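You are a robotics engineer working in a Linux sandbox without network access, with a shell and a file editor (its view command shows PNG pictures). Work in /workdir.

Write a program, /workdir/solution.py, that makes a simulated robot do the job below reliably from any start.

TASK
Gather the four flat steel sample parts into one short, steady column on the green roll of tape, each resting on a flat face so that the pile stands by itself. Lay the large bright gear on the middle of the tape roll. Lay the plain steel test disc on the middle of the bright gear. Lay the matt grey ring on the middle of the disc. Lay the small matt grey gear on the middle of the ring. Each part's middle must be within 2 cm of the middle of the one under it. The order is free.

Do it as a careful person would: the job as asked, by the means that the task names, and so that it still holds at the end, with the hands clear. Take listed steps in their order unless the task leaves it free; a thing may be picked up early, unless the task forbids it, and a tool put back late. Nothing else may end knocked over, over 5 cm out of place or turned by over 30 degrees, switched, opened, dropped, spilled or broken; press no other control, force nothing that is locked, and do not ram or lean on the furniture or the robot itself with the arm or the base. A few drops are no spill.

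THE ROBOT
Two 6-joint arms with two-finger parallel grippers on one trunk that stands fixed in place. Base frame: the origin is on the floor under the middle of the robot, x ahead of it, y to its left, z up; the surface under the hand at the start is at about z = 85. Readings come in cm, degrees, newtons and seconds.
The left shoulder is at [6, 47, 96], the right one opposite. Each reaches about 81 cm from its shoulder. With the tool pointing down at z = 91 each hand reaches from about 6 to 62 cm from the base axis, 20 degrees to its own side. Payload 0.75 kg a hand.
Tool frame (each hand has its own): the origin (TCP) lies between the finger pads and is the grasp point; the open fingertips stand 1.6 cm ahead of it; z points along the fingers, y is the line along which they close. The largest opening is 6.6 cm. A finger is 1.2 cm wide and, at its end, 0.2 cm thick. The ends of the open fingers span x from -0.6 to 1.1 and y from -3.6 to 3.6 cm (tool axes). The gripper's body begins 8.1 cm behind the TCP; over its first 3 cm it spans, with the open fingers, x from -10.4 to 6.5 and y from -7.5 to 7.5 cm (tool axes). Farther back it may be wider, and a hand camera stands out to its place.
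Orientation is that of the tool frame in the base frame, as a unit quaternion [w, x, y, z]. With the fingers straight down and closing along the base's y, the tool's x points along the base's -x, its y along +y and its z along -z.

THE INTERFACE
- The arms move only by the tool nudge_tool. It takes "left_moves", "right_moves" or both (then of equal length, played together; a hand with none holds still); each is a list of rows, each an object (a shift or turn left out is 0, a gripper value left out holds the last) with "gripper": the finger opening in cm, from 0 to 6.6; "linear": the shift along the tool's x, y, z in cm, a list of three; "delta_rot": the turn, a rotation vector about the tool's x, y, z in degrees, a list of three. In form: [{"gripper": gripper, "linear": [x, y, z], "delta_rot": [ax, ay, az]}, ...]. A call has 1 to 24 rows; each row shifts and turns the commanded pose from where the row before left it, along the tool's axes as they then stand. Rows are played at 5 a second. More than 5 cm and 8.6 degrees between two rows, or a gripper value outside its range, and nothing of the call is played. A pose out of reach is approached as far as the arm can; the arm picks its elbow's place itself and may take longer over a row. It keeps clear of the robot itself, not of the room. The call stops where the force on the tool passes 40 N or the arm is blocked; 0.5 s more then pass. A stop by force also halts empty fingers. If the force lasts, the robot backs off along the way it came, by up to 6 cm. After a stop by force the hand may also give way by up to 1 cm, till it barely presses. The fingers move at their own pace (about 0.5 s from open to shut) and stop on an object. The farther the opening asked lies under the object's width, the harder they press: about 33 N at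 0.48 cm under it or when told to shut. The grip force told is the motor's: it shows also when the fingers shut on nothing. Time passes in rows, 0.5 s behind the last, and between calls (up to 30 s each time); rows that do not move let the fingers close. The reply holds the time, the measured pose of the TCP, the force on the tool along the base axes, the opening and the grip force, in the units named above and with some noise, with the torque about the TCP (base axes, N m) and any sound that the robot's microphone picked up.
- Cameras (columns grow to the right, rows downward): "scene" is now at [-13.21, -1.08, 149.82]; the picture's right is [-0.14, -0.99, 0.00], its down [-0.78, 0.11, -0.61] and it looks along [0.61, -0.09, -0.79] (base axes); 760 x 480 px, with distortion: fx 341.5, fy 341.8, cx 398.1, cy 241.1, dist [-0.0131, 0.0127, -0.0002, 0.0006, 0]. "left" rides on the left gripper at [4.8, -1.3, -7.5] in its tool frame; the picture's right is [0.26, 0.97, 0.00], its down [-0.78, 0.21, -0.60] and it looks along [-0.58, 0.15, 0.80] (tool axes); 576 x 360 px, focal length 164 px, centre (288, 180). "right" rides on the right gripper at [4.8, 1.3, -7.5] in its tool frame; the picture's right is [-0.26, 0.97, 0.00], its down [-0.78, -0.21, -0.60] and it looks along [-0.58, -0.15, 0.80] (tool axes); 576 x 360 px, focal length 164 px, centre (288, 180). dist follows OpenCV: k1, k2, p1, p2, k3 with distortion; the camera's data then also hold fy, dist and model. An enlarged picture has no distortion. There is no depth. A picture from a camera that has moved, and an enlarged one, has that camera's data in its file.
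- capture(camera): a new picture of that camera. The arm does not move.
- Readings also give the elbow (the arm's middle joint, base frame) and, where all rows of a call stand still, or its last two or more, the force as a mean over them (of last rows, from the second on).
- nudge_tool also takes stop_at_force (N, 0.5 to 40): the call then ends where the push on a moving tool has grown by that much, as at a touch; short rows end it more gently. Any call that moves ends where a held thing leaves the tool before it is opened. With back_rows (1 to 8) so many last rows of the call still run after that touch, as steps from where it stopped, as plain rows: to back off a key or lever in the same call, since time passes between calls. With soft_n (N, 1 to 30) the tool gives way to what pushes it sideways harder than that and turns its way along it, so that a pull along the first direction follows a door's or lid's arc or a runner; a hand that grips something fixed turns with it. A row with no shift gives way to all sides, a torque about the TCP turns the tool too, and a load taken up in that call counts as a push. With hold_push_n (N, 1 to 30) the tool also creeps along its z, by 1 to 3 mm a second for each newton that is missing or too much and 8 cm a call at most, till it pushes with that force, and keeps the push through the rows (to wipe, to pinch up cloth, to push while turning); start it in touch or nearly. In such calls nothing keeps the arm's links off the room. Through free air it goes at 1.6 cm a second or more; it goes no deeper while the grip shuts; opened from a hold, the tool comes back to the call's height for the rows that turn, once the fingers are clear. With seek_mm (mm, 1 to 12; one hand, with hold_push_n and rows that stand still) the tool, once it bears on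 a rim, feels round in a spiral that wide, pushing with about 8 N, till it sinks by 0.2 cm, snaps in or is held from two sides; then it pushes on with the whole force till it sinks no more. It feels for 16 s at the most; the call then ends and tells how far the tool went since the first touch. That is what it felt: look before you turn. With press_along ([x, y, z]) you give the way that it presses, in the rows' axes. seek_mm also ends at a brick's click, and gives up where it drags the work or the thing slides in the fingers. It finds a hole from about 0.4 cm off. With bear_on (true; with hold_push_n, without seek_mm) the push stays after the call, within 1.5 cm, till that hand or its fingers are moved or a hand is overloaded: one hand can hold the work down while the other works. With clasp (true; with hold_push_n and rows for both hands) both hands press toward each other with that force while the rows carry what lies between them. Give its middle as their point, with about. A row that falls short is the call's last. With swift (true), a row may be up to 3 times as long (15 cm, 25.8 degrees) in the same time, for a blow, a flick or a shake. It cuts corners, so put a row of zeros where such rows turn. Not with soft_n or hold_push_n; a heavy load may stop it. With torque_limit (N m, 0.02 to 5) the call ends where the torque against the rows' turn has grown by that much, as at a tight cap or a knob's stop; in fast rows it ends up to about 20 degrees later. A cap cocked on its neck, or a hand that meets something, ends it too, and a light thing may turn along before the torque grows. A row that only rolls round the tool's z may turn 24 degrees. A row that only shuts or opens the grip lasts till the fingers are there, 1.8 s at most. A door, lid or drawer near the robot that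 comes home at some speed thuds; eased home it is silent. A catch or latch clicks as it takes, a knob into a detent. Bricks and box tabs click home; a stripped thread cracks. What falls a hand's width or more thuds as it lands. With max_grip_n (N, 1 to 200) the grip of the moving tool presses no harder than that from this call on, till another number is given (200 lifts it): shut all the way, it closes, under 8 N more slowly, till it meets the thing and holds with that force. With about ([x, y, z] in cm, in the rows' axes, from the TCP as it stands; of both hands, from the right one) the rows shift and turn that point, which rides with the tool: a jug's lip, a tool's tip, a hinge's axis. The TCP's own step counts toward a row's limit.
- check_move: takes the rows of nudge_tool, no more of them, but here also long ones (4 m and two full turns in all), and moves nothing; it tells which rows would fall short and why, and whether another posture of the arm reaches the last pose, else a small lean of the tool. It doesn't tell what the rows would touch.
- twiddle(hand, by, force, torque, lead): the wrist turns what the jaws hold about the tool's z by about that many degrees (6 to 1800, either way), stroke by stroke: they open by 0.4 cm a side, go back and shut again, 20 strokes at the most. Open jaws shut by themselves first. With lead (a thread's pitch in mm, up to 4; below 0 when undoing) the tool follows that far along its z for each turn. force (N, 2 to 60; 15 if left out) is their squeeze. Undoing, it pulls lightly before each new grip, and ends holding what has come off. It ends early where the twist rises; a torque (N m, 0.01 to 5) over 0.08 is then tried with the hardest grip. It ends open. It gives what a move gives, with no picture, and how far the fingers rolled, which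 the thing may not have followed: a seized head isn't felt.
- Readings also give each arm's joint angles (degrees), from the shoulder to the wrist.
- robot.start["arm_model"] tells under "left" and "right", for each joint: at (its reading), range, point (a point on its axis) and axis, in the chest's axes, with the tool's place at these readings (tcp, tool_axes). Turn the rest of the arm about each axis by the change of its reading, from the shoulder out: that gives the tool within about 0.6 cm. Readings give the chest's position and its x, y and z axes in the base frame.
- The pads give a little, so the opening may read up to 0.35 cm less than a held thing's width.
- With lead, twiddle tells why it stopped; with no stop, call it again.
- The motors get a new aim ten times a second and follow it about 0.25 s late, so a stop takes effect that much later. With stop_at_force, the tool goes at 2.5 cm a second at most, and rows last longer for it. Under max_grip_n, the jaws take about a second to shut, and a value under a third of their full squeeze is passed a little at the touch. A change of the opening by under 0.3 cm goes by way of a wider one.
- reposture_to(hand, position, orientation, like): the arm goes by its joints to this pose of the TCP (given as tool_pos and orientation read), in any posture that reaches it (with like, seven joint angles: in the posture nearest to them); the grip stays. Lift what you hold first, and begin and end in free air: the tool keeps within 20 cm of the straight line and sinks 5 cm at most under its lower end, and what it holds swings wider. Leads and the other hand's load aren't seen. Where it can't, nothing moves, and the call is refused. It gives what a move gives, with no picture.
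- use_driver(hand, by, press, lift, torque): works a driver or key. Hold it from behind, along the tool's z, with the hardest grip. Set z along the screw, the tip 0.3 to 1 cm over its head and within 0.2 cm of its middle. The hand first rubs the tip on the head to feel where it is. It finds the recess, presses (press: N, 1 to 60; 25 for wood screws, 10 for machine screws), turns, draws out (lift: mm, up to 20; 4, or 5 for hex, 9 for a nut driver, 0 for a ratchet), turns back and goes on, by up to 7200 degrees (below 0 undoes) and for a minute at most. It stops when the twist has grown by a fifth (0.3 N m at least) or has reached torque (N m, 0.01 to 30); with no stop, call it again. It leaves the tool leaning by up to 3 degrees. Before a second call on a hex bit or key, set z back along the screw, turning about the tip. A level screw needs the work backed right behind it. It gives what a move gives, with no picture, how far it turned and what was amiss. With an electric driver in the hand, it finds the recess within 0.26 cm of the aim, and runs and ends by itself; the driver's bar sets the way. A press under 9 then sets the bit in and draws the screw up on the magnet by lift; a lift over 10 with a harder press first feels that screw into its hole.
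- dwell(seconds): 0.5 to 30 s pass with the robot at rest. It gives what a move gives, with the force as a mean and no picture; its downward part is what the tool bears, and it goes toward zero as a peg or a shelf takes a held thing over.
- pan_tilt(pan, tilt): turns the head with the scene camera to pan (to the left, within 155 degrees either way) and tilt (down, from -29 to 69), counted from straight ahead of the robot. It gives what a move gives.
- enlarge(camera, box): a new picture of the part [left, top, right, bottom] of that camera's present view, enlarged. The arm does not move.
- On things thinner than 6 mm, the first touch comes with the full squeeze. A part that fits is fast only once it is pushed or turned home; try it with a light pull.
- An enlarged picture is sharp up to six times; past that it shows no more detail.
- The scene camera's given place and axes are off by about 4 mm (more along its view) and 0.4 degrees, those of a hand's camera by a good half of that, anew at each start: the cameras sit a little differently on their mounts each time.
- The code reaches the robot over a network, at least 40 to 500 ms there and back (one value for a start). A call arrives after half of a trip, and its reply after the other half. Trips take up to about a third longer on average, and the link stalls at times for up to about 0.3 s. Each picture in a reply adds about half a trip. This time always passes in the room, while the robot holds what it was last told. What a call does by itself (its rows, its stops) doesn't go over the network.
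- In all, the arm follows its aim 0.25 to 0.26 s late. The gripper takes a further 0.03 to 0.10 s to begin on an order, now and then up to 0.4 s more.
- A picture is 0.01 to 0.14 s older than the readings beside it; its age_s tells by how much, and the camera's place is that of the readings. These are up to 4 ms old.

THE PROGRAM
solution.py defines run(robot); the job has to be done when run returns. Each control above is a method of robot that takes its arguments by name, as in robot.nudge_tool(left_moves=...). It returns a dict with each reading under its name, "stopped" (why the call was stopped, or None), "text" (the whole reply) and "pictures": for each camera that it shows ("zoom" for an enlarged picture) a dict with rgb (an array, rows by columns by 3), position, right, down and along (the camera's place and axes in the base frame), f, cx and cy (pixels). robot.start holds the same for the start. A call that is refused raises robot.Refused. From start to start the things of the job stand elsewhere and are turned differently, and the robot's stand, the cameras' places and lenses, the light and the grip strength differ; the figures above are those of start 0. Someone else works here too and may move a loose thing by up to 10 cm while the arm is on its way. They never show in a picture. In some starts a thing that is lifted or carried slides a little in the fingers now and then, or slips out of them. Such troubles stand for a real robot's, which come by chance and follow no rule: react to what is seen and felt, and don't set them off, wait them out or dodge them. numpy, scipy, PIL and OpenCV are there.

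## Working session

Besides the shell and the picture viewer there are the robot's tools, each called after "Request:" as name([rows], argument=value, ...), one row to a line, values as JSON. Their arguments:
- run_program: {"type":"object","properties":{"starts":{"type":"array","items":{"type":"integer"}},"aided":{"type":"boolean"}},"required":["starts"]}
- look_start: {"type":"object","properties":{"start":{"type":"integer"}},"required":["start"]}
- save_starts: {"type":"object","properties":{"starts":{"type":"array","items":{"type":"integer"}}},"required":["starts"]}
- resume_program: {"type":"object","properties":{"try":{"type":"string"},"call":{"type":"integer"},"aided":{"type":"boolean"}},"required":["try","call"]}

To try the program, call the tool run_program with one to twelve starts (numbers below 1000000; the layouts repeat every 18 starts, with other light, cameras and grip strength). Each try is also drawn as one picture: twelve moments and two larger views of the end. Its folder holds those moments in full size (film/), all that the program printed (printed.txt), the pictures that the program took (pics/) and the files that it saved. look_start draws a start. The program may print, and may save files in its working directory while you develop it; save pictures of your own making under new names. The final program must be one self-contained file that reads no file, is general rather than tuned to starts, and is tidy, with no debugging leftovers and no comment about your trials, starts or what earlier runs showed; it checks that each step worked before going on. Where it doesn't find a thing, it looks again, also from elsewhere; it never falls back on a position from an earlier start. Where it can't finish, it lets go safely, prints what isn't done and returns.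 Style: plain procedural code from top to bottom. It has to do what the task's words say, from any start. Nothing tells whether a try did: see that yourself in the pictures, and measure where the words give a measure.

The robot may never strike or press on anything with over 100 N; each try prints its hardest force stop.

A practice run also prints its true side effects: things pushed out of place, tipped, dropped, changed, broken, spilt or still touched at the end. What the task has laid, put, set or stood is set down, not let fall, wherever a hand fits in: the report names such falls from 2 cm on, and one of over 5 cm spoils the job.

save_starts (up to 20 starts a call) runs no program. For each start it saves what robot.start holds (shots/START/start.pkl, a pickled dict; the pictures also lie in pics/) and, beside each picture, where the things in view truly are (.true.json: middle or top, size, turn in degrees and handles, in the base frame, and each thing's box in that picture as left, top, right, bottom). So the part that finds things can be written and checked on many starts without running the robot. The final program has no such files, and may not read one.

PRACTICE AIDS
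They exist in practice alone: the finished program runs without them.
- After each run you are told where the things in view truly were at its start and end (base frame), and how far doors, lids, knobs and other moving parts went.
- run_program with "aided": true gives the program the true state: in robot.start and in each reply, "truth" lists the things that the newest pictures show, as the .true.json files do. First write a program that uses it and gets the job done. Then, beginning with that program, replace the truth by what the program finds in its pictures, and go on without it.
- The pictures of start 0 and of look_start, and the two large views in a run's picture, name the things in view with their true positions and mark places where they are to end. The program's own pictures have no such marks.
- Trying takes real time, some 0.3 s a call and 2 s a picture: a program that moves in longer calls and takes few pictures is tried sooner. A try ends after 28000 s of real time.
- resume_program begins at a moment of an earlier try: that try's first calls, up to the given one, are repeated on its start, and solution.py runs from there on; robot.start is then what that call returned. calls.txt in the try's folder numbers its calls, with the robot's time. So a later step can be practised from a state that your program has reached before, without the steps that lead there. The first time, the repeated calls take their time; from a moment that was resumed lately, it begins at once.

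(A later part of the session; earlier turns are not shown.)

View /workdir/runs/036_start210/film.png

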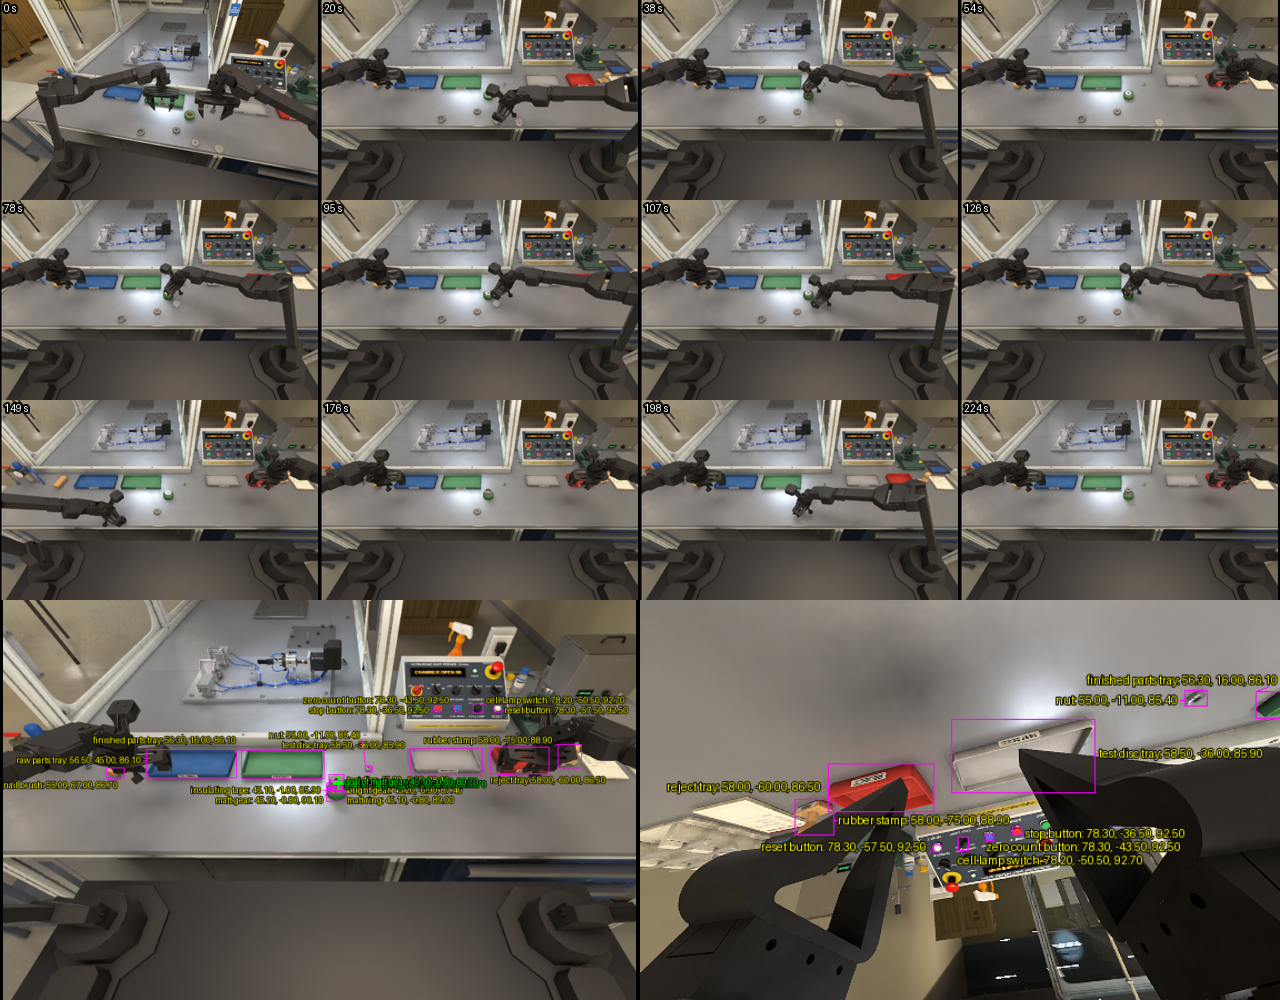

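```bash
cd /workdir; ls -la solution.py; wc -l solution.py; md5sum solution.py; cat dev/build.sh; cmp dev/main.py dev/main_v5.py && echo same; cat solution.py | head -420
```

```text
-rw-r--r-- 1 agent agent 44129 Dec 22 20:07 solution.py
963 solution.py
f14d4dbbf23d687e5ed64c5f3d2034d7  solution.py
#!/bin/bash
cd /workdir/dev
if [ "$1" = clean ]; then cp main.py ../solution.py; else (cat main.py; sed "s/__VERBOSE__/${1:-0}/" hook.py; [ -n "$2" ] && cat $2) > ../solution.py; fi
python3 -c "import ast;ast.parse(open('/workdir/solution.py').read())"
same
"""Stack the bright gear, the test disc, the matt ring and the matt gear on the green roll of tape.

Lengths are in cm and angles in degrees. The place of a thing is the middle of its top face.
"""
import itertools

import cv2
import numpy as np
from scipy import fft, ndimage
from scipy.spatial import cKDTree
from scipy.spatial.transform import Rotation

UP = np.array([0.0, 0.0, 1.0])
LEVEL = np.eye(3)
FINGERS_DOWN = np.diag([-1.0, 1.0, -1.0])
MIRROR = np.array([1.0, 1.0, -1.0])
BENCH = 85.0

# Rims are the circular edges of a shape, each as its radius and its depth under the top face.
SHAPES = {
    "tape": dict(radius=3.1, height=1.9, rims=[(3.1, 0), (3.1, 1.9)]),
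    "core": dict(radius=3.1, height=1.9, rims=[(2.06, 0), (1.73, 0), (1.73, 1.9)]),
    "gear": dict(radius=2.05, height=1.0, rims=[(0.5, 0)]),
    "ring": dict(radius=2.1, height=1.2,
                 rims=[(2.1, 0), (2.1, 1.15), (1.5, 0), (1.5, 0.28), (1.5, 0.89), (1.5, 1.15)]),
    "disc": dict(radius=2.1, height=0.5, rims=[(2.05, 0), (2.1, 0.47)]),
}
TEETH = 18
TOOTH = [(-10.0, 1.68), (-6.0, 1.68), (-2.0, 2.05), (2.0, 2.05), (6.0, 1.68), (10.0, 1.68)]
NAMES = ["bright gear", "test disc", "matt ring", "matt gear"]
COLUMN = ["tape", "gear", "disc", "ring", "gear"]
HEIGHTS = np.array([SHAPES[shape]["height"] for shape in COLUMN])
# The bright gear barely spans the tape's core, so it is allowed least.
OFF_CENTRE = [0, 0.6, 0.8, 0.8, 0.9]

OPEN = 6.6
TIP = np.array([0.8, 0.0, 1.6])
JOINTS = [0, 1, 3, 4, 5, 6]
FRICTION_LAG = np.array([0.15, 1.15, 0.45, 0, 0.15, 0])
LEAST_STRETCH, EASY_STRETCH, FULL_STRETCH = 15.0, 54.5, 57.8
LEANS = range(28, 43, 2)
SIDES = (0, 0, 30, -30)
GRID = 16
EDGE_ON, FACE_ON = 0.25, 0.4
VIEWS = [(0, 50, 21), (-15, 45, 26), (15, 55, 24)]


# Geometry

def unit(v):
    return v / np.linalg.norm(v, axis=-1, keepdims=True)


def turn(vector):
    return Rotation.from_rotvec(vector, degrees=True).as_matrix()


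def turn_of(matrix):
    return Rotation.from_matrix(matrix).as_rotvec(degrees=True)


def levelling(normal):
    return Rotation.align_vectors([UP], [normal])[0].as_matrix()


def slope_of(axes):
    return np.degrees(np.arccos(np.clip(axes[2, 2], -1, 1)))


def spoke(degrees):
    a = np.radians(degrees)
    return np.stack([np.cos(a), np.sin(a), np.zeros_like(a)], -1)


def bearing(vector):
    return np.degrees(np.arctan2(vector[1], vector[0]))


def apart(a, b):
    return np.linalg.norm((a - b)[..., :2], axis=-1)


def at_height(place, z):
    return np.array([place[0], place[1], z])


def along_sight(eye, place, z):
    return eye + (place - eye) * (z - eye[2]) / (place[2] - eye[2])


def leaning(heading, lean):
    return turn([0, 0, heading]) @ turn([0, -lean, 0]) @ FINGERS_DOWN


# Fitting outlines to pictures

def project(cam, points):
    d = points - cam["position"]
    scale = cam["f"] / np.maximum(d @ cam["along"], 0.1)
    return np.stack([cam["cx"] + scale * (d @ cam["right"]), cam["cy"] + scale * (d @ cam["down"])], -1)


def moved_camera(cam, position, axes):
    return dict(cam, position=position, right=axes[:, 0], down=axes[:, 1], along=axes[:, 2])


def camera_axes(cam):
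    return np.column_stack([cam["right"], cam["down"], cam["along"]])


def sample(image, uv):
    uv = (uv - 0.5).astype(np.float32)
    return cv2.remap(image, uv[..., 0], uv[..., 1], cv2.INTER_LINEAR, borderMode=cv2.BORDER_REPLICATE)


def in_picture(cam, uv, margin=3):
    rows, columns = cam["rgb"].shape[:2]
    return np.all((uv > margin) & (uv < (columns - margin, rows - margin)), axis=-1)


def log_image(cam, blur):
    return np.log(cv2.GaussianBlur(cam["rgb"].astype(np.float32), (0, 0), blur) + 25)


def enlarged(robot, name, cam, points):
    """An enlarged picture of the named camera that takes in the points."""
    size = np.array(cam["rgb"].shape[1::-1])
    uv = project(cam, points)
    half = size * np.clip((np.ptp(uv, axis=0) / size).max(), 1 / 6, 1) / 2
    middle = np.clip((uv.min(0) + uv.max(0)) / 2, half, size - half)
    box = np.round([middle - half, middle + half]).astype(int).ravel().tolist()
    return robot.enlarge(camera=name, box=box)["pictures"]["zoom"]


def cage(place, radius, below, above):
    rim = place + radius * spoke(np.arange(0, 360, 30))
    return np.vstack([rim - below * UP, rim + above * UP])


def teeth():
    """Points and tangents round a gear's face."""
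    angles = np.arange(TEETH) * 360 / TEETH
    points, tangents = [], []
    for (a0, r0), (a1, r1) in zip(TOOTH, TOOTH[1:]):
        start, end = r0 * spoke(angles + a0), r1 * spoke(angles + a1)
        for share in (0.3, 0.5, 0.7) if r0 != r1 else (0.5,):
            points.append(start + share * (end - start))
            tangents.append(unit(end - start))
    return np.vstack(points), np.vstack(tangents)


def uprights(size, angles, depths):
    """Points and tangents of lines that run across the flank."""
    points = np.vstack([size["radius"] * spoke(angles) - depth * UP for depth in depths])
    return points, np.tile(UP, (len(points), 1))


def face_edges(shape, eye, side):
    size, edges = SHAPES[shape], []
    for radius, depth in size["rims"]:
        angles = np.linspace(-180, 180, int(36 * radius) + 12, endpoint=False)
        rim = radius * spoke(bearing(eye) + angles) - depth * UP
        if depth == 0:
            shown = abs(angles) <= (125 if shape == "tape" else 180)
        elif radius == size["radius"]:
            shown = abs(angles) < side
        else:
            shown = apart(rim + (eye - rim) * depth / (eye[2] + depth), 0) < radius - 0.1
        edges.append((rim[shown], spoke(bearing(eye) + angles[shown] + 90)))
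    if shape == "gear":
        edges.append(teeth())
    elif shape != "core" and side > 0:
        edges.append(uprights(size, bearing(eye) + np.array([-side, side]), np.arange(0.2, size["height"] - 0.15, 0.2)))
    return edges


def flank_edges(shape, eye, side):
    size = SHAPES[shape]
    radius = size["radius"] - 0.1 * (shape == "gear")
    near = bearing(eye) + np.degrees(np.arcsin(np.linspace(-0.98, 0.98, 30))) * side / 90
    arcs = [(near, 0), (near, size["height"])] + ([(near + 180, 0)] if unit(eye)[2] > 0.05 else [])
    edges = [(radius * spoke(arc) - depth * UP, spoke(arc + 90)) for arc, depth in arcs]
    edges.append(uprights(size, bearing(eye) + np.array([-side, side]), np.linspace(0.1, size["height"] - 0.1, 12)))
    if shape == "gear":
        tips = (np.arange(TEETH)[:, None] * 360 / TEETH + (-2, 2)).ravel()
        edges.append(uprights(size, tips[spoke(tips) @ unit(eye) > 0.5], (0.25, 0.5, 0.75)))
    return edges


def outline(shape, eye):
    """Points and tangents of the edges that show from eye; origin in the middle of the top face."""
    radius, height = SHAPES[shape]["radius"], SHAPES[shape]["height"]
    if eye[2] < -height / 2:
        points, tangents = outline(shape, eye * MIRROR - height * UP)
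        return points * MIRROR - height * UP, tangents
    side = np.degrees(np.arccos(radius / max(np.hypot(*eye[:2]), radius)))
    points, tangents = zip(*(face_edges if unit(eye)[2] > EDGE_ON else flank_edges)(shape, eye, side))
    return np.vstack(points), np.vstack(tangents)


def edge_field(cam, middle, half):
    """Edge directions, as doubled angles, of the picture laid flat on the level of middle."""
    nx, ny = (fft.next_fast_len(int(2 * h * GRID)) for h in half)
    x, y = np.meshgrid((np.arange(nx) - nx // 2) / GRID, (np.arange(ny) - ny // 2) / GRID, indexing="ij")
    places = middle + np.stack([x, y, np.zeros_like(x)], -1)
    uv = project(cam, places)
    per_cm = cam["f"] / np.linalg.norm(middle - cam["position"])
    flat = sample(log_image(cam, max(0.6, 0.4 * per_cm / GRID)), uv)
    gx, gy = np.gradient(flat, axis=(0, 1))
    field = ((gx + 1j * gy) ** 2).mean(-1) * in_picture(cam, uv)
    return (field / (np.abs(field) + 0.02 ** 2)).astype(np.complex64), places


def match(spectrum, points, tangents):
    stamp = np.zeros(spectrum.shape, np.complex64)
    cells = np.round(points[:, :2] * GRID).astype(int) % spectrum.shape
    tangents = unit(tangents)
    np.add.at(stamp, (cells[:, 0], cells[:, 1]), -(tangents[:, 0] + 1j * tangents[:, 1]) ** 2)
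    return fft.ifft2(spectrum * np.conj(fft.fft2(stamp))).real / len(points)


def greens(cam):
    red, green, blue = np.moveaxis(cv2.GaussianBlur(cam["rgb"].astype(np.float32), (0, 0), 1.5), -1, 0)
    return (green > 1.12 * np.maximum(red, blue)).astype(np.float32)


def looks_green(cam, places):
    """Whether the picture is green where a roll of tape at each of these places would be."""
    front, mask = bearing(cam["position"] - places.mean((0, 1))), greens(cam)
    points = np.vstack([3.1 * spoke(front + np.arange(-45, 46, 30)) - UP, 2.7 * spoke(front + np.arange(-90, 91, 36))])
    return np.mean([sample(mask, project(cam, places + point)) for point in points], 0) > 0.45


def covers(mask, points):
    """For each cell whether most of the points, laid out from there, fall on the mask."""
    cells = np.round(points[:, :2] * GRID).astype(int)
    return np.sum([np.roll(mask, -cell, (0, 1)) for cell in cells], 0, dtype=np.uint8) > 0.6 * len(points)


def spins(shape):
    return [turn([0, 0, k * 360 / TEETH / 5]) for k in range(5 if shape == "gear" else 1)]


def cast_flat(points, home, scale):
    """Points round scale * home, cast along their sight lines onto the level of home. The eye is the origin."""
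    rays = scale * home + points
    return rays * home[2] / rays[..., 2:] - home


def search(cam, shape, middle, reach, lies, scales, avoid):
    """For each way that the shape may lie the best match of its outline, as score, place and axes; best first."""
    eye = cam["position"]
    half = reach + SHAPES[shape]["radius"] + 2.5
    field, places = edge_field(cam, middle, (half, half))
    # A steel part is sought only where the picture is not green.
    allowed = (sample(greens(cam), project(cam, places)) < 0.5) | (shape not in COLUMN[1:])
    spectrum = fft.fft2(field * ndimage.maximum_filter(allowed, 7))
    body = 1.6 * spoke(np.arange(0, 360, 30)) - SHAPES[shape]["height"] / 2 * UP
    near = apart(places, middle) <= reach
    for place in avoid:
        near &= apart(places, along_sight(eye, place, middle[2])) > 1.2
    if shape == "tape":
        near &= looks_green(cam, places)
    home = middle - eye
    found = []
    for lie in lies:
        points, tangents = outline(shape, -home @ lie)
        possible = near & covers(allowed, cast_flat(body @ lie.T, home, 1))
        matches = []
        for scale, spin in itertools.product(scales, spins(shape)):
            flat = cast_flat(np.stack([points, points + 0.01 * tangents]) @ (lie @ spin).T, home, scale)
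            score = match(spectrum, flat[0], flat[1] - flat[0]) * possible
            best = np.unravel_index(score.argmax(), score.shape)
            matches.append((score[best], eye + scale * (places[best] - eye), lie @ spin))
        found.append(max(matches, key=lambda item: item[0]))
    return sorted(found, key=lambda item: -item[0])


def nearest_edges(image, uv, normals, width):
    offsets = np.arange(-int(4 * width), int(4 * width) + 1) / 2
    profile = sample(image, uv[:, None] + offsets[None, :, None] * normals[:, None])
    slope = np.sqrt((np.gradient(profile, 0.5, axis=1) ** 2).mean(-1))
    left, mid, right = slope[:, :-2], slope[:, 1:-1], slope[:, 2:]
    peaks = np.sqrt(mid) * (mid >= left) * (mid > right) * np.exp(-0.5 * (offsets[1:-1] / width) ** 2)
    best = np.arange(len(uv)), peaks.argmax(1)
    left, mid, right = left[best], mid[best], right[best]
    miss = offsets[best[1] + 1] + 0.25 * (left - right) / np.minimum(left - 2 * mid + right, -1e-6)
    return miss, mid ** 2 / (mid ** 2 + 0.012 ** 2) * (peaks[best] > 0)


def refine(cam, points, tangents, middle, axes, freedom):
    """Pull an outline onto the picture's edges; freedom is the expected error of the six pose values."""
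    image = log_image(cam, 0.9)
    per_cm = cam["f"] / np.linalg.norm(middle + axes @ points.mean(0) - cam["position"])
    prior = np.diag(4 / np.square(freedom))
    total = np.zeros(6)
    for span in (0.16, 0.12, 0.08, 0.06, 0.05):
        width = np.clip(span * per_cm, 1.5, 20)
        offsets = points @ axes.T
        uv = project(cam, middle + offsets)
        normals = unit(project(cam, middle + offsets + 0.01 * tangents @ axes.T) - uv)[:, ::-1] * (1, -1)
        miss, trust = nearest_edges(image, uv, normals, width)
        shift = np.stack([((project(cam, middle + offsets + 0.01 * e) - uv) * normals).sum(1) / 0.01 for e in LEVEL], 1)
        jacobian = np.hstack([shift, np.radians(np.cross(offsets, shift))])
        step = np.zeros(6)
        for _ in range(6):
            weight = trust * in_picture(cam, uv) / (1 + (2 * (miss - jacobian @ step) / width) ** 2) ** 2
            step = np.linalg.solve(jacobian.T * weight @ jacobian + prior, jacobian.T @ (weight * miss) - prior @ total)
        total += step
        middle, axes = middle + step[:3], turn(step[3:]) @ axes
    return dict(quality=weight.mean(), place=middle, axes=axes)


def locate(cam, shape, middle, reach, axes=LEVEL, tilt=0, spread=0, avoid=()):
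    """The best fit of a shape near middle, tilted by up to tilt, and up to spread steps nearer or farther."""
    angles = np.arange(-tilt, tilt + 1, 4)
    lies = [axes @ turn([a, b, 0]) for a in angles for b in angles if np.hypot(a, b) < tilt + 2]
    if reach > 7:
        # In a wide area any two straight edges would pass for a part seen edge-on.
        lies = [lie for lie in lies if abs(unit(cam["position"] - middle) @ lie[:, 2]) > FACE_ON]
    guesses = search(cam, shape, middle, reach, lies, 1.05 ** np.arange(-spread, spread + 1), avoid)[:9]
    freedom = (2, 2, 2 if spread else 0.001) + (8 if tilt else 0.01,) * 2 + (8,)
    fits = [refine(cam, *outline(shape, (cam["position"] - place) @ lie), place, lie, freedom)
            for _, place, lie in guesses]
    return dict(max(fits, key=lambda fit: fit["quality"]), score=guesses[0][0], shape=shape, cam=cam)


def merit(fit):
    """Above 1 for a fit that can be believed."""
    return fit["score"] + fit["quality"]


# Looking over the bench

def scan(cam, middle, half):
    """Everything in a picture that looks like one of the shapes lying on the bench."""
    found = []
    for shape, least, reach in (("tape", 0.2, 2), ("gear", 0.45, 0.3), ("ring", 0.68, 0.3), ("disc", 0.65, 0.3)):
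        field, places = edge_field(cam, at_height(middle, BENCH + SHAPES[shape]["height"]), half)
        spectrum = fft.fft2(field)
        points, tangents = outline(shape, cam["position"] - middle)
        top = points[:, 2] == 0
        score = np.max([match(spectrum, points[top] @ spin.T, tangents[top] @ spin.T) for spin in spins(shape)], 0)
        peaks = (score == ndimage.maximum_filter(score, GRID)) & (score > least)
        if shape == "tape":
            peaks &= looks_green(cam, places)
        for place, value in zip(places[peaks], score[peaks]):
            if in_picture(cam, project(cam, cage(place, 3.2, 2, 0))).all():
                found.append(dict(locate(cam, shape, place, reach), score=value))
    return found


def clutter_in(cam, middle, half):
    """Places on the bench where the picture shows the edge of something."""
    field, places = edge_field(cam, at_height(middle, BENCH), half)
    busy = ndimage.uniform_filter((np.abs(field) > 0.8).astype(float), GRID // 2) > 0.15
    return places[::GRID // 2, ::GRID // 2][busy[::GRID // 2, ::GRID // 2]]


def flank_brightness(gear):
    cam, place = gear["cam"], gear["place"]
    rim = place + 1.95 * spoke(bearing(cam["position"] - place) + np.arange(-50, 51, 1))
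    flank = np.stack([rim - depth * UP for depth in (0.3, 0.5, 0.7)])
    return np.median(sample(cam["rgb"], project(cam, flank)), axis=(0, 1)).mean()


def front_edge(clutter):
    """The x of the bench's front edge: the farthest line that runs right across."""
    width = np.ptp(clutter[:, 1])
    lines = [x for x in np.arange(15, 45, 0.5)
             if len(set(clutter[abs(clutter[:, 0] - x) < 0.75, 1].round())) > 0.8 * width]
    return max(lines, default=clutter[:, 0].min())


def distinct_parts(found):
    parts = []
    for shape in ("gear", "ring", "disc"):
        for thing in sorted(found, key=lambda item: -item["score"]):
            if thing["shape"] == shape and all(apart(thing["place"], other["place"]) > 2.5 for other in parts):
                parts.append(thing)
    return parts


def number_parts(parts, memory):
    """The parts by their number in the column. The two gears differ in how bright their flanks are."""
    shines = [flank_brightness(part) for part in parts if part["shape"] == "gear"]
    if len(shines) > 1:
        memory.setdefault("shine", np.mean(shines[:2]))
    numbered = {}
    for part in parts:
        if part["shape"] != "gear":
            numbered.setdefault(COLUMN.index(part["shape"]), part)
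        elif "shine" in memory:
            numbered.setdefault(1 if flank_brightness(part) > memory["shine"] else 4, part)
    return numbered


def in_line(part, place, within):
    return apart(along_sight(part["cam"]["position"], part["place"], place[2]), place) < within


def read_pile(tape, moved, away):
    """Which of the moved parts lie on the tape, and the fit of the uppermost thing."""
    expected = tuple(number for number in moved if number not in away)
    core = locate(tape["cam"], "core", tape["place"], 0.3)
    tops = {(): dict(core, place=tape["place"])}
    for pile in {numbers[:count + 1] for numbers in (moved, expected) for count in range(len(numbers))}:
        tops[pile] = locate(tape["cam"], COLUMN[pile[-1]], tape["place"] + HEIGHTS[list(pile)].sum() * UP, 3)
    doubts = {pile: 0.05 * apart(top["place"], tape["place"]) + 0.15 * (pile != expected) for pile, top in tops.items()}
    return max(tops.items(), key=lambda item: merit(item[1]) - doubts[item[0]])


def look_at_bench(robot, memory, view):
    """What stands where: the tape, the parts on it, the loose parts and whatever else is in the way."""
    pan, tilt, span = view
    robot.pan_tilt(pan=pan, tilt=tilt)
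    scene = robot.capture(camera="scene")["pictures"]["scene"]
    found, clutter = [], []
    for y in (24, -3, -30):
        middle = np.array([42, y, BENCH])
```

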